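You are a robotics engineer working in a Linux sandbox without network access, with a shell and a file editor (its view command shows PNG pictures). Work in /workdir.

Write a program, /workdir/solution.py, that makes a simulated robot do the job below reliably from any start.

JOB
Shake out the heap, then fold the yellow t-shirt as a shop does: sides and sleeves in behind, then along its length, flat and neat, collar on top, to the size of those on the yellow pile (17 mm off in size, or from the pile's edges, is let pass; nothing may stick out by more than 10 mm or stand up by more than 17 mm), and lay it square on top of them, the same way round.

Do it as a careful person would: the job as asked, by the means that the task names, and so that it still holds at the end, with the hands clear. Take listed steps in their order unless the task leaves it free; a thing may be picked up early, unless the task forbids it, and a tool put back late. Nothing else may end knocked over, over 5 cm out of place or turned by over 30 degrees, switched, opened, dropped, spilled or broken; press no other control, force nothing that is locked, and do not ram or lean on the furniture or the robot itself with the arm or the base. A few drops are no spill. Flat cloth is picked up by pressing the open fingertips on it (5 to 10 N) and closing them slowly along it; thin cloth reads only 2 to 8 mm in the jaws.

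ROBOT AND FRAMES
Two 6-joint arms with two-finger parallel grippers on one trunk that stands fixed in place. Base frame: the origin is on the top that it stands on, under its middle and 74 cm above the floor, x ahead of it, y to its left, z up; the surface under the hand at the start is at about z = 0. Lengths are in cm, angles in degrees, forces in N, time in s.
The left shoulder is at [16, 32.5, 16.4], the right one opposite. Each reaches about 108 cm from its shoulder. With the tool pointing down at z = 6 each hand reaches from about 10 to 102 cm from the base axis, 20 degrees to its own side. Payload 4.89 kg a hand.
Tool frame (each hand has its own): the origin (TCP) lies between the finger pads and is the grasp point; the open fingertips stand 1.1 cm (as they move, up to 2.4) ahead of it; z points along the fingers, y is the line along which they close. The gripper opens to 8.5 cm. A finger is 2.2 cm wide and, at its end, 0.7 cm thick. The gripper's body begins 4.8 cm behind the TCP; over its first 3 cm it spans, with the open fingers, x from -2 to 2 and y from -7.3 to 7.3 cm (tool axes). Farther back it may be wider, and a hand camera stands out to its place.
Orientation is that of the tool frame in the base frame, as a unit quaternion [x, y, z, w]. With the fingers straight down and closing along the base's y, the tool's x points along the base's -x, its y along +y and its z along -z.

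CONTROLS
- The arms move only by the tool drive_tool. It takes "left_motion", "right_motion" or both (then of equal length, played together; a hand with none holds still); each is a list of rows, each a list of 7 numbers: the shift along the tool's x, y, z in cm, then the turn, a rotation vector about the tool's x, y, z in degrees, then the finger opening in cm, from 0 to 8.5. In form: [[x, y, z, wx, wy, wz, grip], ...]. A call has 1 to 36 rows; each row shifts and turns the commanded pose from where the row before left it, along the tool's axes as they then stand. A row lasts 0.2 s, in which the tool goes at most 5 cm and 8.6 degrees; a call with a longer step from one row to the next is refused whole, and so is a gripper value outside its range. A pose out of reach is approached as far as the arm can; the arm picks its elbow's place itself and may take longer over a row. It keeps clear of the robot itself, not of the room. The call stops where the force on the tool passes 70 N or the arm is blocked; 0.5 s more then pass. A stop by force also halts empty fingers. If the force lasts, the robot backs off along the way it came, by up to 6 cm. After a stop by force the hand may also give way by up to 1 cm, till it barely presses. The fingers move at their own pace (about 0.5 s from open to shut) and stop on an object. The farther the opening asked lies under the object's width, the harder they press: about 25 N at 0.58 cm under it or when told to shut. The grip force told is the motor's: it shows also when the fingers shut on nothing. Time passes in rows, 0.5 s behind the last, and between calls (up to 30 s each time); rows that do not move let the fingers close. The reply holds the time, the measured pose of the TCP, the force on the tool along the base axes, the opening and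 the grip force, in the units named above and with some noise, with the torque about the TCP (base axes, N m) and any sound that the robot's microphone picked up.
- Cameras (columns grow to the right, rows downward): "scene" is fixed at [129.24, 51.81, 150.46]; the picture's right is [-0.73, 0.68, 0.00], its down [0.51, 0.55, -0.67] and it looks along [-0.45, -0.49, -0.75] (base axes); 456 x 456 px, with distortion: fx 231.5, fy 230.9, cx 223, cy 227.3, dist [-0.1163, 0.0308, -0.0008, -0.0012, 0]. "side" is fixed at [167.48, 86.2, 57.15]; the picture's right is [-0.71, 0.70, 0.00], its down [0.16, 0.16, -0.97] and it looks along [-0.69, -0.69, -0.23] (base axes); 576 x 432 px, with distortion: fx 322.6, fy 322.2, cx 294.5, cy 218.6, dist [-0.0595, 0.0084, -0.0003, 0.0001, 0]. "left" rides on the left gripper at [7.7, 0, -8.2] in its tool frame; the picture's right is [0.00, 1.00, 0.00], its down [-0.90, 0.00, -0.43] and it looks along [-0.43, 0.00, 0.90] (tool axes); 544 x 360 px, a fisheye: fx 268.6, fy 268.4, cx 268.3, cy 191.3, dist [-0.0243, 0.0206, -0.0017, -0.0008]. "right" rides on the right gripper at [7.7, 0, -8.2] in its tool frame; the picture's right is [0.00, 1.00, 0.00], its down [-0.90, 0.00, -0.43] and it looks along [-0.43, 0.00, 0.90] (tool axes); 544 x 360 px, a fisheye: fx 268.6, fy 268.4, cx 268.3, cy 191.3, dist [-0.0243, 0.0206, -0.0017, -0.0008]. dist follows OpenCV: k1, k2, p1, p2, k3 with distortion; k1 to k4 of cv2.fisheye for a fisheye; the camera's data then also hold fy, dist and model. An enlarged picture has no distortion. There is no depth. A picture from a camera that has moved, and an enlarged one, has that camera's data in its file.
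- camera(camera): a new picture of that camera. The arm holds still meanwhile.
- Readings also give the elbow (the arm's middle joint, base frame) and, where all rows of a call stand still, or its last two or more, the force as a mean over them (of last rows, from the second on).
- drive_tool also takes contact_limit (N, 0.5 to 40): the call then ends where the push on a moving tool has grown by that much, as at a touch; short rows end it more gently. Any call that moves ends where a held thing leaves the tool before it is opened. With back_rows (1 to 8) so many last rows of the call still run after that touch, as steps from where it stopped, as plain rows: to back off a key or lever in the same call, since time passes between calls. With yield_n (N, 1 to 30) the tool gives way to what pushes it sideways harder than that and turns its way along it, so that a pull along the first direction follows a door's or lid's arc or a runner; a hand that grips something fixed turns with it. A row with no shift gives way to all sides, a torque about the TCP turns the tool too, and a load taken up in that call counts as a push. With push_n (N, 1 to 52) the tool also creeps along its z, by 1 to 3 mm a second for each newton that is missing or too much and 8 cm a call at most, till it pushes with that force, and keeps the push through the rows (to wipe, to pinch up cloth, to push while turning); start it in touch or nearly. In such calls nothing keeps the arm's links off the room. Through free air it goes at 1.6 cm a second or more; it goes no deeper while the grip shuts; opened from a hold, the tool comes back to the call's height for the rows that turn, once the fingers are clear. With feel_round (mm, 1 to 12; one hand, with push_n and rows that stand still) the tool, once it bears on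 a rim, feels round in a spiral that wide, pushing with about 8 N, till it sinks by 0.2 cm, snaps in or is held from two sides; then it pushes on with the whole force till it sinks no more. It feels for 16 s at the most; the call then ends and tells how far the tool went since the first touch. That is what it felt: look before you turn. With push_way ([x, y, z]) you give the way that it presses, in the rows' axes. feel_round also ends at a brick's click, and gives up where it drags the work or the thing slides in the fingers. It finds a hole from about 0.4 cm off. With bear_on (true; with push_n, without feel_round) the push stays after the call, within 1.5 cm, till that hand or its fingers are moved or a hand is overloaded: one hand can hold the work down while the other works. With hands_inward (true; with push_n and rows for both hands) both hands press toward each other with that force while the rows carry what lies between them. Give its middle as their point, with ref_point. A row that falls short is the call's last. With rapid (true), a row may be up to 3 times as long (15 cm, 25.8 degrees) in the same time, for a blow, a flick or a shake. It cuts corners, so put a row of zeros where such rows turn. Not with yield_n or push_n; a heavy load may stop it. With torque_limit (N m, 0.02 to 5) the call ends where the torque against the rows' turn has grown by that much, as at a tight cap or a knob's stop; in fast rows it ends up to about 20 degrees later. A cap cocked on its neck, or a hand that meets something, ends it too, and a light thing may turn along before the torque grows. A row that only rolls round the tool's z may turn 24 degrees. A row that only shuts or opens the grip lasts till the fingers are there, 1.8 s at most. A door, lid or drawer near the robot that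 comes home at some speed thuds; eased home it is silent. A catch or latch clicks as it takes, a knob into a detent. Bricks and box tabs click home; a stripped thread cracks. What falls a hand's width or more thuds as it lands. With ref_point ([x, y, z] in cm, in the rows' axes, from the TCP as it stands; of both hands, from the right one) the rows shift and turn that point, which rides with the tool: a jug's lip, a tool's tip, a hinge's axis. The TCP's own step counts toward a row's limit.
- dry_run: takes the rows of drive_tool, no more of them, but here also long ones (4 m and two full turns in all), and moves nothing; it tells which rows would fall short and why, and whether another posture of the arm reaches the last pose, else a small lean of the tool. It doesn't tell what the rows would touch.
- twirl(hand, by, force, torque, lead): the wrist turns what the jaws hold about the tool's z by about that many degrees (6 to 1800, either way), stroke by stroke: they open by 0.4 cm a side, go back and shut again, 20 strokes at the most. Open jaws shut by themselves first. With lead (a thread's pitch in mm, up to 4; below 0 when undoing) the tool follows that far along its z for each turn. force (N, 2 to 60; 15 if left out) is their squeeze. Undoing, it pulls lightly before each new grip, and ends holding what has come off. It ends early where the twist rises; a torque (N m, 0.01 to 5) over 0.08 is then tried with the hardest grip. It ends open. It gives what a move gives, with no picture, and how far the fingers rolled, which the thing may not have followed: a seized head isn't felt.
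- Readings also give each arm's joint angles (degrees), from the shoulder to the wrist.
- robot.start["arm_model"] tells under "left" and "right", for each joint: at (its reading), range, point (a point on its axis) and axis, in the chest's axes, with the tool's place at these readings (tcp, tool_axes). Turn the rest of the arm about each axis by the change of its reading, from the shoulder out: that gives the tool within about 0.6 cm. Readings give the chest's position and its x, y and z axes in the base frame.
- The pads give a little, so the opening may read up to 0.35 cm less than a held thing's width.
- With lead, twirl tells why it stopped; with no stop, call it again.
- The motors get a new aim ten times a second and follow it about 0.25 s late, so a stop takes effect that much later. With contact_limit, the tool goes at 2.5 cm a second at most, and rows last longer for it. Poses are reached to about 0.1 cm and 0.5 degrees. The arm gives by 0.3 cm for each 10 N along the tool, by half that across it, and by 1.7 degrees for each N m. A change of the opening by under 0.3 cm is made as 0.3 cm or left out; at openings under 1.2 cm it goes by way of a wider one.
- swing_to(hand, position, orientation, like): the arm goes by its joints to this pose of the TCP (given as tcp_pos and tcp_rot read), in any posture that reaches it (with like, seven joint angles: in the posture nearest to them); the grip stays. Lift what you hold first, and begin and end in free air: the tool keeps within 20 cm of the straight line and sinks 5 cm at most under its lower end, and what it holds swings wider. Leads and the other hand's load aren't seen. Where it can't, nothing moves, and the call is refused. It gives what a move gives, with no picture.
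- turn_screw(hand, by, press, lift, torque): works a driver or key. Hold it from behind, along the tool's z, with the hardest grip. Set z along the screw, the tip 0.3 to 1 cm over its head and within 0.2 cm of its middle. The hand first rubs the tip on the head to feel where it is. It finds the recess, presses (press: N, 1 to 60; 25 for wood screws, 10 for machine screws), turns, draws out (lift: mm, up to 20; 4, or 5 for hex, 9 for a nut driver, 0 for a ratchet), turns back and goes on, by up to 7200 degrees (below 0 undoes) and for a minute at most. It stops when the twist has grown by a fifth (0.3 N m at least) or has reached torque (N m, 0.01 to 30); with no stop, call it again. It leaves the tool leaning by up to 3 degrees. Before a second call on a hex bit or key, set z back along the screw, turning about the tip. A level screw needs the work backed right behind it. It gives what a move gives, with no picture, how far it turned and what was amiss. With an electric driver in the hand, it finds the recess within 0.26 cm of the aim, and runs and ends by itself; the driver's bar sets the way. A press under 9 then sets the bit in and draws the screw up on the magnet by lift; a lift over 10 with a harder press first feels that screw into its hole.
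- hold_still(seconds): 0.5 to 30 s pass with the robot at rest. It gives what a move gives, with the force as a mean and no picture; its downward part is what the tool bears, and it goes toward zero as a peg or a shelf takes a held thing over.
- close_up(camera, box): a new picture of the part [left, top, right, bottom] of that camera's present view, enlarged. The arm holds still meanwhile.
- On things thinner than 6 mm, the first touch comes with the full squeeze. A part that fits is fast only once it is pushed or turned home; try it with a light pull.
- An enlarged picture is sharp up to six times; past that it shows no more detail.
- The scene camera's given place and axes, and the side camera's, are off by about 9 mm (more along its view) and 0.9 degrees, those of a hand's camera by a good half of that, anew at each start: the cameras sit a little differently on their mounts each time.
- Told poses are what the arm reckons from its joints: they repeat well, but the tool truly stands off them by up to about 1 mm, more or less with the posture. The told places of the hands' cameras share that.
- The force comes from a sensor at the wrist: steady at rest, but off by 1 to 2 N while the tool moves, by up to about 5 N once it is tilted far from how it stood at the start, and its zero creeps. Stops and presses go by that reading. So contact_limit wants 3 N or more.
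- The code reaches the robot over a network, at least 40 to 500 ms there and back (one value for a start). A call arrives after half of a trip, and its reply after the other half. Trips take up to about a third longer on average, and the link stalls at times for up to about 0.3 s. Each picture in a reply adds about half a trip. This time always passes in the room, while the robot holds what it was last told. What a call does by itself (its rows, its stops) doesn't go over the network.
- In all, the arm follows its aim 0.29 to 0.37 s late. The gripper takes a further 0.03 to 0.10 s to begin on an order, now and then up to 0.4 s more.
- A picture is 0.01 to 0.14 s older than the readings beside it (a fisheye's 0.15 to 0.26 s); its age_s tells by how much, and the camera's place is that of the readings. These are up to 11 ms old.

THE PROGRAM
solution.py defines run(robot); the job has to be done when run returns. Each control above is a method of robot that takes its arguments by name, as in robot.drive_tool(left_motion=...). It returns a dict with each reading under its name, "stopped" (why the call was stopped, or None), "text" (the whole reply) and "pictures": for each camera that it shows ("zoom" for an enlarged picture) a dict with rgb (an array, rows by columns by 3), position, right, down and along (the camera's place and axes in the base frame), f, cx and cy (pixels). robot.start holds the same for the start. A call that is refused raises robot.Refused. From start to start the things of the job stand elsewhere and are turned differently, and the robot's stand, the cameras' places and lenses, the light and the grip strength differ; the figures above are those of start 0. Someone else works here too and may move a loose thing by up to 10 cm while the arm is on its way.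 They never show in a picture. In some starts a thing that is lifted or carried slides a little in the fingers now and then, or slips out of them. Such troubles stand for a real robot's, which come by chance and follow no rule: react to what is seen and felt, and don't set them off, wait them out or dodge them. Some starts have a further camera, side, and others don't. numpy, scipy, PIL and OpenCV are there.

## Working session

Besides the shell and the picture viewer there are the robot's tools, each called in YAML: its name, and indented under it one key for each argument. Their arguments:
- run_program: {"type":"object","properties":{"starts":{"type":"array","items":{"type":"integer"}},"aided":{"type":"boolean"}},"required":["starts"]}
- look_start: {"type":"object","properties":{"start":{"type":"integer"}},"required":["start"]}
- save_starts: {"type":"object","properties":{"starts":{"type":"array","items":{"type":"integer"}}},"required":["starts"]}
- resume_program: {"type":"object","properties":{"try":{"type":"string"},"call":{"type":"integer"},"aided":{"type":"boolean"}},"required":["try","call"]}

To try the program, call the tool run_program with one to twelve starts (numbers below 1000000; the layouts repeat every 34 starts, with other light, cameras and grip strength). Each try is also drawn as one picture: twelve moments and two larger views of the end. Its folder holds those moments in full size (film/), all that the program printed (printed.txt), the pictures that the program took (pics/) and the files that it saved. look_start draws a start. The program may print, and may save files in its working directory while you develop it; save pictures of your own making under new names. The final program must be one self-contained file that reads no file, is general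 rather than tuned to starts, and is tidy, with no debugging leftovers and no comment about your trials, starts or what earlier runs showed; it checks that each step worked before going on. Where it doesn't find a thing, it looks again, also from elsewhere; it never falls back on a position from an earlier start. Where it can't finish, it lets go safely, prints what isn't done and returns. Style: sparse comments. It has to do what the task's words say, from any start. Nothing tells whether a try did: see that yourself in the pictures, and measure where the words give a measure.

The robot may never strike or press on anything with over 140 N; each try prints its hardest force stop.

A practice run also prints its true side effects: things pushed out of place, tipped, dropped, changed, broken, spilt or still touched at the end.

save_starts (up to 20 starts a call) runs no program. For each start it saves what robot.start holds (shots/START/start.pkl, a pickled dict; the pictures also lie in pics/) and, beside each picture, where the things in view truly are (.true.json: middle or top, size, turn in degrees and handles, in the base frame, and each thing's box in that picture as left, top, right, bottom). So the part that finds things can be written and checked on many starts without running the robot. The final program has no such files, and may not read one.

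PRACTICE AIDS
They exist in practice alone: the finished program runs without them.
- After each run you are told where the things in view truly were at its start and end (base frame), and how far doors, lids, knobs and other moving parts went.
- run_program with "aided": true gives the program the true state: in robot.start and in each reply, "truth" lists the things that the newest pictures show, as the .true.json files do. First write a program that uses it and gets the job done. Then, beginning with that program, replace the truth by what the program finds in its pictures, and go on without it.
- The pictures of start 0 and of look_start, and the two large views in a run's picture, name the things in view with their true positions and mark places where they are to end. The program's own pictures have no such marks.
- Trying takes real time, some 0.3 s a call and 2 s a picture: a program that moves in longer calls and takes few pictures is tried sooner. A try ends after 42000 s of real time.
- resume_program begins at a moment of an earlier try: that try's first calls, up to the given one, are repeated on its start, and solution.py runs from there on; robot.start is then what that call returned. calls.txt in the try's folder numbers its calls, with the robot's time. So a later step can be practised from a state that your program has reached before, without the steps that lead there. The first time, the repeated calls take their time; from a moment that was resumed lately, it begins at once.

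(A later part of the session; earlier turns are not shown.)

```bash
cd /workdir; cat src/h_places.py src/j_hands.py
```

```text
# ---------------------------------------------------------------- choosing where to work

def edge_spots(outline):
    return np.concatenate([np.linspace(a, b, 5)[1:] for a, b in zip(outline, np.roll(outline, -1, axis=0))])


def mirrored(half):
    return np.concatenate([half, np.array(half[::-1]) * [1, -1]])


def by_cost(things):
    return sorted(things, key=lambda thing: thing.cost)


class Layout:
    """Ranks the places on the table for laying the shirt out and for folding it."""

    def __init__(self, planner):
        self.planner, self.scene, self.arms = planner, planner.scene, planner.rig.arms
        self.grid, self.missed = Grid((15, 0), 92, 4.0), []
        self.ease = {z: [self._ease(arm, z) for arm in self.arms] for z in (0.0, HANG)}
        spots = MAP.points()[::5, ::5, :2][self.scene.free[::5, ::5] > 10]
        self.angles = np.tile(np.arange(0, 360, 15), len(spots))
        self.centres = np.repeat(spots, 24, axis=0)
        ways = np.stack([np.cos(np.radians(self.angles)), np.sin(np.radians(self.angles))], -1)
        self.axes = np.stack([ways, ways[:, ::-1] * [-1, 1]], 1)
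        self.pile_ways = {side: self._pile_way(side) for side in (1, -1)}
        self.pile_sides = {side: way[0] for side, way in self.pile_ways.items()}
        self.folding = self._folding_zone()
        self.opening = self._opening_places(1) + self._opening_places(-1)
        self.lines = self._line_places(0) + self._line_places(1)
        brief = lambda lays: [(l.end.round().tolist(), round(bearing(l.way)), l.side, round(float(l.cost), 1)) for l in by_cost(lays)[:10]]  # dev
        log("layout", self.behind, self.bound, self.pile_ways, "\n  folding", {k: brief(v) for k, v in self.folding.items()}, "\n  opening", brief(self.opening), "\n  lines", brief(self.lines))  # dev

    def _ease(self, arm, z):
        tips = self.grid.points(z)[:, :, None]
        leans = np.array([size * heading(way) for size in (25, 50) for way in range(0, 360, 45)] + [(0, 0)])
        states = np.zeros((*tips.shape[:2], len(leans), 7))
        states[..., 3] = np.degrees(np.arctan2(tips[..., 1] - arm.base[1], tips[..., 0] - arm.base[0]))
        states[..., 4:6] = leans
        rots = rotations(states)
        room = arm.solve(tips - REACH * rots[..., 2], rots)[2]
        return np.minimum((strain(room) + (leans ** 2).sum(1) / 700).min(-1), 100)

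    def _ring(self, left, right):
        return np.stack([self.arms[0].base[:2] + 0 * left, left, right, self.arms[1].base[:2] + 0 * right], -2)

    def _crossing(self, left, right):
        ring = self._ring(left, right)
        return 0.08 * np.maximum(0, 15 - segment_gaps(ring[..., None, :2, :], ring[..., None, 2:, :])[..., 0, 0]) ** 2

    def effort(self, left, right, z=0.0):
        """A quick guess at the cost of having the hands at these places."""
        return sum(self.grid.sample(ease, tip) for ease, tip in zip(self.ease[z], (left, right))) + self._crossing(left, right)

    def is_behind(self, left, right):
        """Whether the arms and the cloth between these places pass behind the mast."""
        ring = self._ring(left, right)
        return wrap(np.diff(np.degrees(np.arctan2(ring[..., 1], ring[..., 0] - MAST_X)))).sum(-1) > 0

    def _xy(self, u, v):
        """That spot of the shirt for every candidate place."""
        return self.centres + np.array([u - LENGTH / 2, v]) @ self.axes

    def _holding(self, left, right, z=0.0):
        """The effort of a hold from which the cloth can be carried within the chosen zone."""
        spots = self._xy(*left), self._xy(*right)
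        return self.effort(*spots, z) + 300 * (self.is_behind(*spots) != self.behind)

    def _pair(self, u, v):
        return self.effort(self._xy(u, v), self._xy(u, -v))

    def _crowding(self, outline):
        ring = np.array([self._xy(*uv) for uv in edge_spots(outline)])
        margin, apart = (np.min([MAP.sample(room, spots) for spots in ring], axis=0) for room in (self.scene.free, self.scene.apart))
        return 0.25 * (np.maximum(0, 5 - margin) ** 2 + np.maximum(0, 6 - apart) ** 2) + 10 * np.maximum(0, -margin) + 1e3 * (margin < -5)

    def _sweep(self, u, gap):
        """The cost of the mast being in the way of cloth that is laid out toward u."""
        beyond = np.abs(np.einsum("kij,kj->ki", self.axes, self._xy(u - LAY_BACK / 2, 0))) - [LAY_BACK / 2, gap / 2]
        return 3 * np.maximum(0, 2.5 - beyond.max(-1)) ** 2

    def _laying(self, u, side, gap):
        return sum(self._holding((along, side * gap / 2), (along, -side * gap / 2), z) for along, z in ((u - LAY_BACK, HANG), (u, 0.0)))

    def _best(self, costs, count):
        """The cheapest candidates that differ from one another."""
        costs, chosen, apart = costs.copy(), [], 7.0 if count < 20 else 3.0
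        while len(chosen) < count and costs.min() < self.bound:
            k = costs.argmin()
            chosen.append(k)
            costs[(np.linalg.norm(self.centres - self.centres[k], axis=1) < apart) & (np.abs(wrap(self.angles - self.angles[k])) < 3 * apart)] = np.inf
        return chosen

    def _pile_way(self, side):
        """The cost of laying the shirt on the pile, with the run-up and the narrowing of the hold that it takes."""
        pile, best = self.scene.pile, (np.inf, 6.0, 0.0)
        for extra, run_up, narrower in ((0, 6.0, 0.0), (4, 3.0, 0.0), (12, 3.0, 2.0), (20, 3.0, 4.0)):
            if extra < best[0]:
                packet = Box(pile.centre, pile.angle, pile.length - 0.5, pile.width - narrower)
                best = min(best, (extra + self.planner.fit(pile_keys(Path(), pile, side, packet, run_up)).cost, run_up, narrower))
        return best

    def _folding_zone(self):
        """Folding places before the mast; on a cramped table, the cheaper ones of a longer search before and behind it."""
        found = []
        for self.behind, self.bound, self.tries in ((False, 120.0, 12), (False, 300.0, 45), (True, 300.0, 45)):
            places = {side: self._folding_places(side) for side in (1, -1)}
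            found += [(lay.cost, self.behind, places) for lay in places[1] + places[-1]]
            if found and self.bound < 300:
                break
        if not found:
            raise Trouble("there is no room to fold the shirt")
        _, self.behind, places = min(found, key=lambda entry: entry[0])
        return places

    def _folding_places(self, side):
        """Lays, with the left hand on that side, after which the shirt can be folded and taken to the pile."""
        pile, crowding = self.scene.pile, self._crowding(OUTLINE - [[2, 0]] * (OUTLINE[:, :1] < 5))
        costs = crowding + self._laying(HEM_GRIP[0], side, HEM_SPAN) + self._sweep(HEM_GRIP[0], HEM_SPAN)
        for flap in (1, -1):
            spots = [[self._xy(u, flap * across) for u, across in (grip, (grip[0], pile.width - grip[1]))] for grip in SIDE_GRIPS]
            costs += np.minimum(*(sum(self.effort(*pair) for pair in zip(*spots[::order])) for order in (1, -1)))
        costs += np.min([self._pair(LENGTH - 1, 7.7 * s) + self._pair(3 + draw, 7.7 * s) + 5 * draw for s in (1, -1) for draw in DRAWS], axis=0)
        if not self.behind:
            costs += np.minimum(*(self._pair(pile.length - 2, 7.7 * s) + cost - min(self.pile_sides.values()) for s, cost in self.pile_sides.items()))
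        lays = []
        for k in self._best(costs, self.tries):
            frame = Frame(self._xy(0, 0)[k], self.angles[k])
            lay = Lay(frame.xy((HEM_GRIP[0] - 1.3, 0)), frame.angle, side, crowding[k])
            bound = min([self.bound] + [other.cost + (20 if self.tries < 20 else 10) for other in lays])
            lay.cost += self.planner.fit(lay.finish(Path(), HEM_SPAN), bound=bound).cost
            if lay.cost < bound:
                lay.cost += self._hem_pinch(frame, side, 25.0)
                lay.cost += self.folding_cost(frame, bound - lay.cost)
            if lay.cost < bound:
                lays.append(lay)
        return lays

    def _hem_pinch(self, frame, side, most):
        points = frame.xy(HEM_GRIP * [[1, side], [1, -side]])
        plan = self.planner.fit(pinch_path(points, 0.0, hand_line(frame.angle + 90 * side), 2.7), bound=most)
        return min(most, plan.cost + 3 * self._crossing(*points))

    def _opening_places(self, side):
        """Lays by the tips, after which the hem can be taken to a folding place whichever face is up."""
        crowding = self._crowding(mirrored([(LENGTH - 32, 17), (LENGTH - 8, 17), (LENGTH, SLEEVE_SPAN / 2 + 2)]))
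        least = min(lay.cost for lay in self.folding[1] + self.folding[-1])
        folding = {s: min([lay.cost - least for lay in lays], default=100.0) for s, lays in self.folding.items()}

        def onward(pinch):
            return sum(np.minimum(*(pinch[s] + folding[s * face] for s in (1, -1))) for face in (1, -1)) / 2

        costs = crowding + onward({s: 1.5 * self._holding((LENGTH - 28, -s * 14), (LENGTH - 28, s * 14)) for s in (1, -1)})
        lays = []
        for k in self._best(costs + self._laying(LENGTH, side, SLEEVE_SPAN) + self._sweep(LENGTH, SLEEVE_SPAN), self.tries):
            lay = Lay(self._xy(LENGTH, 0)[k], self.angles[k], side, crowding[k])
            lay.cost += self.planner.fit(lay.finish(Path(), SLEEVE_SPAN), bound=self.bound).cost
            if lay.cost < np.inf:
                frames = [Frame(lay.end + ahead * lay.way, self.angles[k] + 180) for ahead in (10, 15)]
                lay.cost += onward({s: sum(self._hem_pinch(frame, s, 100.0) for frame in frames) / 2 for s in (1, -1)})
                lays.append(lay)
        return lays

    def _line_places(self, i):
        """Lays by that hand alone, after which both hands can take the two ends."""
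        costs = self._crowding(mirrored([(LENGTH - 46, 8), (LENGTH, 8)]))
        costs += np.minimum(*(self._holding(*[(LENGTH - 40, 0), (LENGTH, 0)][::order]) for order in (1, -1)))
        reach = sum(self.grid.sample(self.ease[z][i], self._xy(u, 0)) for u, z in ((LENGTH - LAY_BACK, HANG), (LENGTH, 0.0)))
        lays = []
        for k in self._best(costs + reach + self._sweep(LENGTH, 14), 8):
            lay = Lay(self._xy(LENGTH, 0)[k], self.angles[k], 1, costs[k], i)
            lay.cost += self.planner.alone(lay.finish(Path(), 0), i).cost
            lays += [lay] if lay.cost < np.inf else []
        return lays

    def shun(self, frame):
        """Makes the folding places near that one dearer, so that a further attempt is made elsewhere."""
        for lay in self.folding[1] + self.folding[-1]:
            if dist(lay.end, frame.xy((HEM_GRIP[0], 0))) < 10 and lay.way @ frame.axes[0] > 0.9:
                lay.cost += 12

    def folding_cost(self, frame, bound):
        pile, least, cost = self.scene.pile, min(self.pile_sides.values()), 0.0
        for flap in (1, -1):
            cost += self.side_fold(frame, SIDE_GRIPS * [1, flap], 1.5, bound - cost).cost
        fold = self.hem_fold(Box(frame.xy((LENGTH / 2, 0)), frame.angle, LENGTH, pile.width - 0.8), bound - cost)
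        cost += fold.cost - least
        return cost + (self.towing if self.behind else self.placing)(fold.outcome, bound - cost).cost if cost < bound else np.inf

    def _cheapest(self, paths, bound):
        best = NO_PLAN
        for path in sorted(paths, key=lambda path: self.effort(*path.marks[1][:, :2])):
            if bound > 0:
                best = by_cost([best, self.planner.fit(path, bound=min(bound, best.cost))])[0]
        return best

    def _trespass(self, *outlines):
        """How far these outlines go beyond the free part of the table, and how far into what stands on it."""
        spots = np.concatenate([edge_spots(outline) for outline in outlines])
        return np.array([-MAP.sample(room, spots).min() for room in (self.scene.free, self.scene.apart)])

    def tug(self, frame, grips, shift, bound=250.0):
        """Shifts the flat shirt by a sleeve and a hem corner."""
        lines = {order: hand_line(frame.angle + 90 - 90 * order) for order in (1, -1)}
        return self._cheapest([drag_path(frame.xy(grips[::-order]), line, shift @ frame.axes) for order, line in lines.items()], bound)

    def tug_reach(self, frame):
        """How far across there is room to draw the shirt, and to draw it back."""
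        costs = {0: 200.0}
        for across in (7, -7, 4.5, -4.5):
            aside, grips = Frame(frame.xy((0, across)), frame.angle), SIDE_GRIPS * [1, np.sign(across)]
            if (self._trespass(aside.xy(OUTLINE)) < [7, 1]).all():
                there, back = self.tug(frame, grips, (0, across), 100.0), self.tug(aside, grips * [1, -1], (0, -across), 100.0)
                costs[across] = there.cost + back.cost - 10 * abs(across)
        log("tugs", costs)  # dev
        return min(costs, key=costs.get)

    def side_fold(self, frame, grips, level, bound=250.0):
        return self._cheapest([side_fold_path(frame, grips, self.scene.pile.width, level, order) for order in (1, -1)], bound)

    def hem_fold(self, strip, bound=250.0, depth=1.1):
        """Folds the hem up to the collar, drawing the strip along first if the hands have no room there."""
        best, crease = NO_PLAN, max(self.scene.pile.length + 0.5, strip.length / 2)
        for draw in DRAWS:
            plan = self._cheapest([hem_fold_path(strip, crease, side, draw, depth) for side in (1, -1)], min(bound, best.cost) - 5 * draw)
            if plan is not NO_PLAN:
                best, plan.cost = plan, plan.cost + 5 * draw
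                best.outcome = Box(strip.xy((draw + crease / 2, 0)), strip.angle, crease - 1, strip.width + 0.6)
        return best

    def placing(self, packet, bound=250.0):
        sides = [side for side, cost in self.pile_sides.items() if cost < bound] or [1, -1]
        ways = [(side, *self.pile_ways[side][1:]) for side in sides]
        return self._cheapest([place_path(packet.narrowed(by), self.scene.pile, side, run_up) for side, run_up, by in ways], bound)

    def patting(self, along, across, opening):
        """Plans that press two spots across the pile's top, at once or else one after the other."""
        pile, sides = self.scene.pile, (across, -across)
        plans = [self._cheapest([pat_path(pile, along, (v, -v), opening) for v in sides], 1.8)]
        if plans[0] is NO_PLAN:
            plans = [by_cost(self.planner.alone(pat_path(pile, along, (v, v), opening), i, 90) for i in (0, 1))[0] for v in sides]
        return [plan for plan in plans if plan is not NO_PLAN]

    def towing(self, packet, bound=250.0):
        """One hand draws the folded shirt to where both can take it to the pile."""
        ways, best = [], NO_PLAN
        for far, turn in itertools.product(range(6, 70, 6), range(-48, 49, 3)):
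            goal, passed = towed(packet, far, turn), [towed(packet, gone, turn).corners() for gone in np.linspace(0, far, 7)[1:]]
            grips = {side: grips_of(goal, goal.length - 2, side)[0] for side in (1, -1)}
            guess = min(self.effort(*grips[s]) + 300 * self.is_behind(*grips[s]) + cost for s, cost in self.pile_sides.items())
            overhang, overlap = self._trespass(*passed)
            if guess < bound and overhang < 0.5 and overlap < 0:
                extra = far / 20 + abs(turn) / 10 + 2 * max(0, overlap + 3.5) ** 2
                ways.append((guess + extra, extra, far, turn, goal))
        for guess, extra, far, turn, goal in sorted(ways, key=lambda way: way[0])[:20]:
            if guess + 3 < best.cost:
                plan = by_cost(self.planner.alone(tow_path(packet, far, turn), i, bound=60) for i in (0, 1))[0]
                cost = plan.cost + extra + (self.placing(goal, min(bound, best.cost)).cost if plan is not NO_PLAN else 0)
                if cost < min(bound, best.cost):
                    best, plan.cost, plan.outcome = plan, cost, goal
        return best

    def spreading(self, options, opening, gap, twists):
        """The cheapest of the options (the two hands' grips, lays), as a plan whose outcome is its lay."""
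        best, tries = NO_PLAN, []
        for points, lays in options:
            line = hand_line(bearing(points[0] - points[1]))
            if lays and self.is_behind(*points) == self.behind and sum(dist(points, pair) < 4 for pair in self.missed) < 2:
                pinches = self.planner.plans(pinch_path(points, 0.0, line, opening), twists, 100.0)[:3]
                tries += [(pinches[0].cost + lay.cost + abs(lay.line - line) / 90, points, lay, pinches) for lay in lays if pinches]
        for least, points, lay, pinches in sorted(tries, key=lambda entry: entry[0])[:8]:
            if least < best.cost:
                pairs = [pinch.twists for pinch in pinches] if len(twists) > 4 else twists
                plan = self.planner.fit(lay.path_from(points, 0.0, opening, gap), pairs, min(self.bound + 30, best.cost - lay.cost))
                if plan.cost + lay.cost < best.cost:
                    best, plan.cost, plan.outcome = plan, plan.cost + lay.cost, lay
        return best

    def trailing(self, points, z):
        """One hand pinches the first of these spots that it can, and lays the cloth out in a line."""
        for point, lay in itertools.product(points, by_cost(self.lines)[:6]):
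            plan = self.planner.alone(lay.path_from(np.array([point, point]), z, 3.0, 0), lay.hand, 30)
            if plan is not NO_PLAN:
                plan.outcome = lay
                return plan
        raise Trouble("the shirt is out of reach")

    def setting_down(self, i, place):
        """That hand lays what it holds at that place out in a line."""
        lays = [lay for lay in self.lines if lay.hand == i]
        for lay in sorted(lays, key=lambda lay: lay.cost + dist(lay.top, place) / 3):
            plan = self.planner.alone(lay.finish(Path(), 0), i)
            if plan is not NO_PLAN:
                plan.outcome = lay
                return plan
        return NO_PLAN


# ---------------------------------------------------------------- carrying out plans

PRESS, STIFFNESS = 7.3, 33.0


class Hands:
    """Pinches cloth and takes it through a plan's stages."""

    def __init__(self, rig):
        self.rig, self.used = rig, np.array([True, True])

    def holding(self, least=0.1):
        return np.array([least < self.rig.width(i) < 2.2 and self.rig.state[i, 6] == 0 for i in (0, 1)])

    def press(self, goal):
        """Presses the fingertips down; tells whether they met nothing well above the goal."""
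        rig, level = self.rig, goal[:, 2].copy()
        zero = np.array([rig.force(i)[2] for i in (0, 1)])
        for _ in range(8):
            rig.follow([goal], contact_limit=12)
            push = np.array([rig.force(i)[2] for i in (0, 1)]) - zero
            say(rig, "press %s" % push.round(1))  # dev
            if ((push > 4) & (rig.state[:, 2] > level + 3)).any():
                return False
            off = self.used & (np.abs(push - PRESS) > 3.3)
            if not off.any():
                break
            heights = np.where(push < 1.5, np.minimum(goal[:, 2], rig.state[:, 2] - 0.3), rig.state[:, 2] + (push - PRESS) / STIFFNESS)
            goal = rig.state.copy()
            goal[off, 2] = np.maximum(heights, level - 0.8)[off]
        return True

    def approach(self, plan):
        self.used = plan.used
        self.rig.travel(*plan.states[0])
        plan.states[..., 3] += 360 * np.round((self.rig.state[:, 3] - plan.states[0, :, 3]) / 360)

    def pinch(self, plan, inward=None, least=0.14):
        """Presses the open fingertips on the cloth and closes them along it; tells whether the hands hold it."""
        try:
            self.approach(plan)
        except Trouble as trouble:
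            print("Not pinched:", trouble)
            return False
        rig, opening, goal = self.rig, plan["above"][..., 6].min(), plan["pinch"][0]
        goal[:, 6] = opening
        goal[:, 2] += 0.4 * np.sin(np.radians(np.hypot(goal[:, 4], goal[:, 5]))) - 0.08
        if self.press(goal):
            rows = self.closing(opening) if inward is None else self.gathering(opening, inward)
            rows[-2::-2, :, :4] += [(*0.11 * heading(yaw), 0, 1.0) for yaw in rig.state[:, 3]]
            rig.play(rows)
            say(rig, "pinched")  # dev
            if self.holding(least)[self.used].all():
                return True
        self.let_go()
        return False

    def closing(self, opening):
        rows = np.repeat(self.rig.state[None], 4, axis=0)
        rows[..., 6] = opening * np.array([0.72, 0.45, 0.2, 0])[:, None]
        return rows

    def gathering(self, opening, inward):
        """Rows in which the inner finger stays put on the cloth while the outer one pushes its edge up."""
        gaps, across = np.linspace(opening, 0.8, 7), rotations(self.rig.state)[..., 1]
        rows = np.repeat(self.rig.state[None], len(gaps), axis=0)
        rows[..., :3] += (opening - np.r_[gaps[1:], 0.8])[:, None, None] / 2 * across * np.sign(across[:, :2] @ inward)[:, None]
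        rows[..., 6] = np.r_[gaps[:-1], 0][:, None]
        return rows

    def check_hold(self):
        if not self.holding()[self.used].all():
            raise Trouble("the shirt slipped out of a hand")

    def move(self, keys, step=4.6, firm=False):
        """Follows the keys; where the cloth slips out of a hand, it goes on unless the hold has to be firm."""
        rig = self.rig
        way = rows = densify(np.concatenate([rig.state[None], keys]), step)
        for _ in range(4):
            stopped = rig.play(rows)
            say(rig, "moved")  # dev
            if firm:
                self.check_hold()
            if stopped and "left the tool" not in stopped:
                break
            if np.abs(way[-1] - rig.state)[:, :3].max() < 1.5:
                return
            reached = np.abs(way - rig.state)[..., :3].sum((1, 2)).argmin()
            rows = densify(np.concatenate([rig.state[None], way[min(reached + 1, len(way) - 1):]]))
        raise Trouble("the arms were stopped on their way")

    def amend(self, plan, stage, change):
        """Changes the plan from that stage on by as much of the change as the arms have room for."""
        later = plan.states[np.flatnonzero(plan.stages == stage)[0]:]
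        shares = [share for share in (0.25, 0.5, 0.75, 1) if self.rig.room(densify(later + share * change, 2.0)).min() > 2.6]
        later += max(shares, default=0) * change

    def stretch(self, plan, most):
        """Moves the hands apart till the cloth is taut, and fits the rest of the plan to that."""
        rig, planned = self.rig, plan["stretch"][-1]
        left, right = fingertips(planned)
        apart = np.array([[1], [-1]]) * np.r_[unit(left - right), 0, 0, 0, 0] / 2
        widest = max([extra for extra in np.linspace(0, most, 7) if rig.room(planned + extra * apart) > 2.8], default=0)
        rig.follow([planned + widest * apart], contact_limit=4)
        say(rig, "stretched")  # dev
        self.check_hold()
        log("gap", round(dist(*fingertips(rig.state)) - 0.9, 1))  # dev
        self.amend(plan, "shake", (dist(*fingertips(rig.state)) - 0.9 - dist(left, right)) * apart)

    def shake(self, plan):
        down, up = plan["shake"]
        self.move([up], firm=True)
        self.rig.follow([down, down, up, up, down, down, up], step=14, turn=24, rapid=True)
        say(self.rig, "shaken")  # dev
        self.check_hold()

    def lay_out(self, plan, by_hem=False):
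        """Lifts the pinched cloth and lays it out; two hands draw it taut first, and shake it unless they hold its hem."""
        self.move(plan["lift"], firm=True)
        if self.used.all():
            self.stretch(plan, 3.8 if by_hem else 9.0)
            if not by_hem:
                self.shake(plan)
        self.lay_down(plan)

    def lay_down(self, plan):
        self.move(np.concatenate([plan["shake"][-1:], plan["lay"]]), step=3, firm=True)
        self.release(plan)

    def lay_on_pile(self, plan, way):
        """Lays the folded shirt down once it hangs still; a thicker bite has taken up more of its length."""
        bite = np.clip((self.rig.width(0) + self.rig.width(1)) / 2 - 0.78, -0.1, 0.25)
        self.amend(plan, "lay", np.r_[-5 * bite * way, np.zeros(5)])
        self.move(plan["lift"], step=3.2, firm=True)
        self.rig.settle(1.5)
        self.check_hold()
        self.move(plan["lay"], step=3.2)
        self.withdraw(plan)

    def pat(self, plan):
        """Presses the cloth flat with the open fingertips."""
        self.approach(plan)
        above, goal = plan["above"][0], plan["pinch"][0]
        goal[:, 6] = above[:, 6]
        self.rig.follow([goal], contact_limit=10)
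        say(self.rig, "patted")  # dev
        self.rig.follow([above], step=2)

    def release(self, plan):
        """Parts the fingers a little and wipes them off the cloth."""
        opened = plan["open"][-1]
        self.rig.follow([opened, opened, plan["wipe"][-1], plan["rise"][-1]], step=1.2 * np.array([1, 1, 1, 3.8]))
        say(self.rig, "released")  # dev

    def withdraw(self, plan):
        """Draws the lower finger out from under the fold while the upper one lifts off it."""
        rig, opened = self.rig, plan["open"][-1]
        opened[:, 2] = rig.state[:, 2] + 2.8 * np.abs(rotations(opened)[:, 2, 1])
        rows = np.linspace(rig.state, opened, 9)[1:]
        rows[..., 6] = np.linspace(0.8, opened[:, 6], 8)
        rig.play(np.concatenate([rows, densify(np.array([opened, opened, plan["rise"][-1]]), 2.0)]))
        say(rig, "released")  # dev

    def let_go(self):
        """Opens the fingers, low down if they hold cloth, and lifts them clear."""
        rig = self.rig
        if self.holding().any():
            rig.follow([[changed(state, z=min(state[2], 10)) for state in rig.state]], contact_limit=8)
        opened = np.array([changed(state, (0, 0, 0.3), grip=max(state[6], 4.0)) for state in rig.state])
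        rig.follow([opened, [changed(state, z=max(state[2], 14)) for state in opened]], step=[0.11, 4.6])
```

```bash
cd /workdir; cat src/d_view.py src/e_hands.py
```

```text
# ---------------------------------------------------------------- pictures

class View:
    """A picture with its camera's place and lens."""

    def __init__(self, picture, hand=None):
        self.rgb = np.ascontiguousarray(picture["rgb"])
        self.hand = hand
        self.told_place = np.array(picture["position"], float)
        self.told_axes = np.array([picture[k] for k in ("right", "down", "along")], float)
        self.place, self.axes = self.told_place, self.told_axes
        self.focal = np.array([picture["f"], picture.get("fy", picture["f"])])
        self.centre = np.array([picture["cx"], picture["cy"]])
        self.fisheye = picture["dist"] if picture.get("model") == "fisheye" else None
        self.clear = np.ones(self.rgb.shape[:2], np.uint8)

    def remount(self, error):
        """Corrects the told pose by the mount's shift (cm) and turn (degrees), in the camera's axes."""
        self.place = self.told_place + error[:3] @ self.told_axes
        self.axes = Rotation.from_rotvec(error[3:], degrees=True).as_matrix() @ self.told_axes

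    def hide(self, links, radii):
        """Marks the pixels that these capsules cover."""
        height, width = self.clear.shape
        rays = self.rays(np.stack(np.meshgrid(np.arange(2, width, 5), np.arange(2, height, 5)), -1))
        length = np.minimum(self.place[2] / np.maximum(-rays[..., 2:], 1e-3), 200)
        sight = np.stack([self.place + rays, self.place + rays * length], -2)
        free = ((segment_gaps(sight, links) > radii).all(-1) & (rays @ self.axes[2] > 0.5)).astype(np.uint8)
        self.clear = cv2.resize(cv2.erode(free, np.ones((3, 3))), (width, height), interpolation=cv2.INTER_NEAREST)

    def cover(self, corners):
        """Marks the pixels that a box with these corners covers."""
        local = (corners - self.place) @ self.axes.T
        if (local[:, 2] > 5).all():
            cv2.fillConvexPoly(self.clear, hull(self.project(local)).round().astype(np.int32), 0)

    def _bend(self, angle):
        return angle * (1 + sum(k * angle ** (2 * n + 2) for n, k in enumerate(self.fisheye)))

    def pixels(self, points):
        return self.project((np.asarray(points, float) - self.place) @ self.axes.T)

    def project(self, local):
        off = np.maximum(np.hypot(local[..., 0], local[..., 1]), 1e-9)
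        angle = np.minimum(np.arctan2(off, local[..., 2]), 1.45)
        scale = (np.tan(angle) if self.fisheye is None else self._bend(angle)) / off
        return self.centre + self.focal * local[..., :2] * scale[..., None]

    def rays(self, pixels):
        flat = (np.asarray(pixels, float) - self.centre) / self.focal
        off = np.maximum(np.linalg.norm(flat, axis=-1), 1e-9)
        if self.fisheye is None:
            angle = np.arctan(off)
        else:
            angles = np.linspace(0, 1.45, 300)
            angle = np.interp(off, self._bend(angles), angles)
        return np.concatenate([flat * (np.sin(angle) / off)[..., None], np.cos(angle)[..., None]], -1) @ self.axes

    def flat(self, grid, z=0.0):
        """The picture laid on a level plane, and where on it the camera saw anything."""
        uv = self.pixels(grid.points(z)).astype(np.float32)
        return (cv2.remap(self.rgb, uv, None, cv2.INTER_LINEAR, borderMode=cv2.BORDER_REPLICATE),
                cv2.remap(self.clear, uv, None, cv2.INTER_NEAREST) > 0)


class Grid:
    """A square map of the table; its columns run along x and its rows along y."""

    def __init__(self, centre, half, cell):
        self.origin, self.cell, self.size = np.asarray(centre, float)[:2] - half, cell, int(round(2 * half / cell))

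    def points(self, z=0.0):
        ticks = np.arange(self.size) * self.cell
        x, y = np.meshgrid(self.origin[0] + ticks, self.origin[1] + ticks)
        return np.stack([x, y, z + 0 * x], -1)

    def xy(self, cells):
        return self.origin + np.asarray(cells, float) * self.cell

    def cells(self, xy):
        return (np.asarray(xy, float)[..., :2] - self.origin) / self.cell

    def sample(self, image, xy):
        cells = self.cells(xy).reshape(-1, 2)
        values = ndimage.map_coordinates(np.asarray(image, np.float32), cells.T[::-1], order=1, mode="nearest")
        return values.reshape(np.shape(xy)[:-1])

    def fill(self, polygon):
        mask = np.zeros((self.size, self.size), np.uint8)
        return cv2.fillPoly(mask, [np.round(self.cells(polygon) * 16).astype(np.int32)], 1, shift=4) > 0

    def blur(self, image, sigma):
        return cv2.GaussianBlur(np.asarray(image, np.float32), (0, 0), sigma / self.cell)

    def depth(self, mask):
        """The distance to the mask's edge, positive inside."""
        inside, outside = (cv2.distanceTransform(m.astype(np.uint8), cv2.DIST_L2, 5) for m in (mask, ~mask))
        return np.clip(inside - outside - np.where(mask, 0.5, -0.5), -1e3, 1e3) * self.cell

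    def grow(self, mask, by):
        return self.depth(mask) > -by

    def close(self, mask, by):
        """Fills gaps up to twice that wide or, below zero, removes parts that thin."""
        return self.grow(self.grow(mask, by), -by)

    def pieces(self, mask, least):
        """The mask's connected parts of at least that area, the largest first."""
        labels, count = ndimage.label(mask)
        areas = np.bincount(labels.ravel(), minlength=count + 1)[1:] * self.cell ** 2
        return [labels == k + 1 for k in np.argsort(-areas) if areas[k] >= least]

    def outline(self, mask):
        contours = cv2.findContours(mask.astype(np.uint8), cv2.RETR_EXTERNAL, cv2.CHAIN_APPROX_NONE)[0]
        return self.xy(max(contours, key=cv2.contourArea)[:, 0])


def blockers(arms, states, hand):
    """The robot's capsules that can stand in the way of that hand's camera, for states (..., 2, 7)."""
    links, radii = [np.broadcast_to(MAST, states.shape[:-2] + MAST.shape)], [MAST_RADII + 0.5]
    for i, arm in enumerate(arms):
        place, rot = states[..., i, :3], rotations(states[..., i, :])
        count = 7 if i == hand else 9
        links.append(arm.solve(place, rot)[1][..., :count, :, :])
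        radii.append(LINK_RADII[:count] + 0.7)
        for side in (1, -1):
            joints = place[..., None, :] + np.array([[0, 4.8, 1.2], [0, 5.6, -3], [0, 4.5, -7.5]]) * [1, side, 1] @ rot.swapaxes(-1, -2)
            links.append(np.stack([joints[..., :2, :], joints[..., 1:, :]], -3))
            radii.append([1.5, 2.3])
    return np.concatenate(links, -3), np.concatenate(radii)


def grey(rgb):
    return np.log(rgb.astype(np.float32).mean(-1) + 12)


def calibrate(views):
    """The mount errors of both hand cameras, from spots that several views share."""
    grid, sift, found = Grid((20, 0), 95, 0.25), cv2.SIFT_create(1500, contrastThreshold=0.012), []
    for view in views:
        rgb, seen = view.flat(grid)
        keys = sift.detect(cv2.cvtColor(rgb, cv2.COLOR_RGB2GRAY), grid.grow(seen, -2).astype(np.uint8))
        upright = [cv2.KeyPoint(*place, size, 0) for place, size in sorted({(k.pt, k.size) for k in keys if k.size < 14})]
        keys, marks = sift.compute(cv2.cvtColor(rgb, cv2.COLOR_RGB2GRAY), upright)
        spots = grid.xy([k.pt for k in keys] or np.zeros((0, 2))) - 0.25 * grid.cell
        found.append((unit(np.c_[spots, np.zeros(len(spots))] - view.place) @ view.axes.T, marks))
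    pairs = []
    for a, b in itertools.combinations(range(len(views)), 2):
        if min(len(found[a][0]), len(found[b][0])) > 2:
            pairs += [(a, b, found[a][0][m.queryIdx], found[b][0][m.trainIdx])
                      for m, n in cv2.BFMatcher().knnMatch(found[a][1], found[b][1], 2) if m.distance < 0.75 * n.distance]
    if len(pairs) < 30:
        raise Trouble("the pictures share too few spots")
    first, second, ray_a, ray_b = (np.array(column) for column in zip(*pairs))

    def meet(errors):
        for view in views:
            view.remount(errors.reshape(2, 6)[view.hand])
        places, axes = np.array([v.place for v in views]), np.array([v.axes for v in views])
        u, v = np.einsum("ni,nij->nj", ray_a, axes[first]), np.einsum("ni,nij->nj", ray_b, axes[second])
        base, normal = places[second] - places[first], np.cross(u, v)
        reach = (np.cross(base, v) * normal).sum(-1) / ((normal ** 2).sum(-1) + 1e-9)
        return (base * unit(normal)).sum(-1) / np.maximum(reach, 20), places[first, 2] + reach * u[:, 2], reach

    errors = np.zeros(12)
    for gate, level in ((0.035, 0.0), (0.012, 1.2), (0.006, 0.5)):
        miss, height, reach = meet(errors)
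        good = (np.abs(miss) < gate) & (reach > 25) & (height > -90)
        on_table = good & (np.abs(height) < level)

        def residuals(errors):
            miss, height, _ = meet(errors)
            return np.r_[miss[good] / 0.002, height[on_table] / 0.3, errors / 0.6]
        errors = least_squares(residuals, errors, loss="soft_l1").x
    meet(errors)
    log("calibration", len(pairs), good.sum(), on_table.sum(), np.median(np.abs(miss[good])).round(4), errors.round(2))  # dev
    return errors.reshape(2, 6)


# ---------------------------------------------------------------- planning for two hands that hold cloth

REACH = 2.4
LEANS = np.array([(a, b) for a in range(-75, 76, 15) for b in range(-75, 76, 15) if math.hypot(a, b) < 80], float)
NUDGES = np.array(list(itertools.product((-10, -5, 0, 5, 10), repeat=2)), float)
FLIPS = list(itertools.product((0, 180), repeat=2))
TWISTS = list(itertools.product(range(0, 360, 30), repeat=2))


def fingertips(states):
    return states[..., :3] + REACH * rotations(states)[..., 2]


def touching_corner(states):
    """Where a leaning fingertip meets the table, from its middle, in the tool's axes."""
    return -0.7 * np.tanh(4 * rotations(states)[..., 2, :1]) * [1, 0, 0]


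def strain(room):
    return 0.15 * np.maximum(0, 6.5 - room) ** 2 + 40 * np.maximum(0, 3.3 - room)


class Path:
    """Marks for both hands: states whose places are the fingertips' and whose leans are only wished for."""

    def __init__(self, tilt=(0.0, 0.0)):
        self.marks, self.stages, self.weights, self.tilt, self.parked = [], [], [], tilt, {}
        self.flaring = 0.0  # the cost of tipping a wrist toward the other one, which swings held cloth outward

    def add(self, stage, tips, angle, grip=0.0, roll=(0.0, 0.0), weight=0.25):
        """The hands face each other along the angle, which points from the right one to the left."""
        splay = 12 * heading(angle)
        mark = np.array([[*tips[0], angle - 180, *(roll + splay), grip], [*tips[1], angle, *(roll - splay), grip]])
        last = self.marks[-1] if self.marks else mark
        count = math.ceil(max(np.linalg.norm(mark[:, :3] - last[:, :3], axis=1).max() / 11, 1))
        self.marks += [last + (mark - last) * (k + 1) / count for k in range(count)]
        self.stages += [stage] * count
        self.weights += [0.25] * (count - 1) + [weight]

    def hold(self, stage, centre, z, angle, gap, **options):
        reach = gap / 2 * heading(angle)
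        self.add(stage, [at(centre + reach, z), at(centre - reach, z)], angle, **options)

    def carry(self, stage, centre, z, angle, gap):
        """Goes to that hold, turning the line between the hands on the way."""
        left, right = self.marks[-1][:, :3]
        begin = np.array([*(left + right) / 2, self.marks[-1][1, 3], dist(left, right)])
        change = np.array([*centre, z, angle, gap]) - begin
        count = math.ceil(max(np.linalg.norm(change[:3]) + abs(change[3]) * gap / 115, abs(change[3]) / 2, 1) / 11)
        for share in np.arange(1, count + 1) / count:
            x, y, height, turn, apart = begin + change * [share, share, math.sqrt(share), share, share]
            self.hold(stage, np.array([x, y]), height, turn, apart)


class Plan:
    def __init__(self, cost, states=None, stages=(), twists=None):
        self.cost, self.states, self.stages, self.twists = cost, states, np.array(stages), twists
        self.used, self.outcome = np.array([True, True]), None

    def __getitem__(self, stage):
        return self.states[self.stages == stage].copy()


NO_PLAN = Plan(np.inf)


def cheapest_way(own, moves, pairs):
    """One choice a mark for each hand, at the least sum of their own, moving and shared costs."""
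    if not pairs:
        return [np.array(x) for x in zip(*(cheapest_chain(own[i], moves[i]) for i in (0, 1)))]
    total, steps = own[0][0][:, None] + own[1][0] + pairs.get(0, 0), []
    for k in range(1, len(own[0])):
        first = total[:, None, :] + moves[0][k - 1][:, :, None]
        second = first.min(0)[:, :, None] + moves[1][k - 1][None]
        steps.append((first.argmin(0), second.argmin(1)))
        total = second.min(1) + own[0][k][:, None] + own[1][k] + pairs.get(k, 0)
    chain = [np.unravel_index(total.argmin(), total.shape)]
    for first, second in steps[::-1]:
        right = second[chain[-1]]
        chain.append((first[chain[-1][0], right], right))
    return np.array([total.min()]), np.array(chain[::-1]).T


def cheapest_chain(own, moves):
    total, steps = own[0], []
    for cost, move in zip(own[1:], moves):
        steps.append((total[:, None] + move).argmin(0))
        total = (total[:, None] + move).min(0) + cost
    chain = [total.argmin()]
    for step in steps[::-1]:
        chain.append(step[chain[-1]])
    return total.min(), chain[::-1]


class Planner:
    """Leans and turns the hands along a path so that the arms keep clear of the robot and of the scene."""

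    def __init__(self, rig, scene):
        self.rig, self.scene = rig, scene

    def options(self, i, path, twist, leans, caution=0.0, corner=0.0):
        """States, links, costs and costs of moving on, for leans (marks, n, 2) along and across the hand's yaw."""
        marks = np.array(path.marks)
        own = np.broadcast_to(path.parked.get(i, marks[:, i]), (len(marks), 7))
        states = np.repeat(own[:, None], leans.shape[1], axis=1)
        odd = wrap(2 * twist) / 2
        pinching = np.isin(path.stages, ("above", "pinch"))
        lifted = np.cumsum(~pinching) / (path.stages.count("lift") + 1e-9)
        states[..., 3] += (twist - odd * np.minimum(lifted, 1))[:, None]
        yaw = np.radians(states[..., 3:4])
        states[..., 4:6] = leans * np.cos(yaw) + leans[..., ::-1] * [-1, 1] * np.sin(yaw)
        states[pinching, :, 4:6] += path.tilt
        rots = rotations(states)
        states[..., :3] -= rots @ (REACH * UP + corner)
        skimming = ~pinching & (own[:, 2] < 1.3)
        states[skimming, :, 2] += np.maximum(0, 1.3 * np.linalg.norm(rots[skimming, :, 2, :2], axis=-1) - 0.55)
        joints, links, room = self.rig.arms[i].solve(states[..., :3], rots)
        cost = strain(np.minimum(room - caution, self.scene.headroom(links) + 2.5))
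        unwished, facing = states[..., 4:6] - own[:, None, 4:6], np.radians(own[:, 3:4])
        inward = (unwished[..., 0] * np.cos(facing) + unwished[..., 1] * np.sin(facing)) * (1 - 2 * pinching[:, None])
        cost += np.array(path.weights)[:, None] * (unwished ** 2).sum(-1) / 900 + path.flaring * np.clip(inward / 16 - 0.4, 0, 1) ** 2
        cost += 1e3 * (pinching[:, None] & (leans[..., 1] != 0))
        cost += (15 * (own[:, 2] < 3) * np.maximum(0, 2.5 - MAP.sample(self.scene.apart, own[:, :2])))[:, None]
        tops = np.stack([marks[:, 0, :3], marks[:, :, :3].mean(1), marks[:, 1, :3]], 1)
        curtain = segment_gaps(links[:, :, :4], np.stack([tops, tops * [1, 1, 0]], 2)[:, None]) - LINK_RADII[:4, None]
        cost += 0.1 * np.maximum(0, 3 - curtain.min((-1, -2))) ** 2
        carried = np.isin(path.stages, ("lift", "stretch", "shake", "lay"))
        mast = (segment_gaps(marks[:, None, :, :2], MAST[:3, :, :2]) - MAST_RADII[:3]).min((-1, -2))
        cost += (carried * 3 * np.minimum(0, mast) ** 2)[:, None]
        jumps = np.linalg.norm(leans[:-1, :, None] - leans[1:, None], axis=-1)
        wrapped = np.abs(joints[:-1, :, None, 5] - joints[1:, None, :, 5]) > 180
        moves = (jumps / 40) ** 2 + 1e3 * ((jumps > 22) | wrapped)
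        return states, links, cost, moves

    def together(self, sides, bound, caution=0.0):
        pairs = {}
        while True:
            costs, chain = cheapest_way([side[2] for side in sides], [side[3] for side in sides], pairs)
            if costs.sum() >= bound:
                return np.inf, chain
            links = [side[1][np.arange(len(picks)), picks] for side, picks in zip(sides, chain)]
            tight = [k for k in np.flatnonzero(arms_gap(*links) < 6) if k not in pairs]
            if not tight:
                return costs.sum(), chain
            pairs.update({k: strain(arms_gaps(sides[0][1][k], sides[1][1][k]) - caution) for k in tight})

    def refined(self, path, twists, leans, bound):
        """The cost and the states for the best leans near these that are clear between the marks too."""
        corners = np.zeros((2, 3))
        for caution in (0.0, 0.2, 0.9):
            fine = [self.options(i, path, twists[i], leans[i][:, None] + NUDGES, caution, corners[i]) for i in (0, 1)]
            cost, chain = self.together(fine, bound, caution)
            if cost >= bound:
                break
            states = np.stack([side[0][np.arange(len(picks)), picks] for side, picks in zip(fine, chain)], 1)
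            if "pinch" in path.stages:
                states[..., :3] -= np.einsum("khij,hj->khi", rotations(states), touching_corner(states[1]) - corners)
                corners = touching_corner(states[1])
            if self.rig.room(densify(states)).min() > 2.8:
                return cost, states
            leans = [leans[i] + NUDGES[chain[i]] for i in (0, 1)]
        return np.inf, None

    def plans(self, path, twists, bound):
        """Plans for these turns of the two hands about their own axes, the cheapest first."""
        coarse = np.broadcast_to(LEANS, (len(path.marks), *LEANS.shape))
        sides = [{twist: self.options(i, path, twist, coarse) for twist in {pair[i] for pair in twists}} for i in (0, 1)]
        alone = [{twist: cheapest_chain(*side[2:])[0] for twist, side in choices.items()} for choices in sides]
        extra = {pair: sum(0.5 * abs(heading(t)[1]) + 0.3 * (abs(wrap(t)) > 90) for t in pair) for pair in twists}
        found = []
        for least, pair in sorted((alone[0][pair[0]] + alone[1][pair[1]] + extra[pair], pair) for pair in twists):
            cost, chain = self.together([sides[i][pair[i]] for i in (0, 1)], 2 * bound + 5) if least < 2 * bound else (np.inf, None)
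            if cost < np.inf:
                cost, states = self.refined(path, pair, LEANS[chain], bound)
                if cost < bound:
                    found.append(Plan(cost + extra[pair], states, path.stages, pair))
                    bound = min(bound, cost + 2.0 * (len(twists) > 4))
        return sorted(found, key=lambda plan: plan.cost)

    def fit(self, path, twists=FLIPS, bound=150.0):
        return (self.plans(path, twists, bound) + [NO_PLAN])[0]

    def alone(self, path, i, step=180, bound=150.0):
        """A plan in which that hand follows the path, in any of its turns by that step, while the other one is parked."""
        path.parked = {1 - i: pose(self.rig.arms[1 - i].base[:2] + [36, 0], 28, 0, 8.5)}
        plan = self.fit(path, [(twist, 0)[::1 - 2 * i] for twist in range(0, 360, step)], bound)
        if plan is not NO_PLAN:
            plan.used[1 - i] = False
        return plan
```

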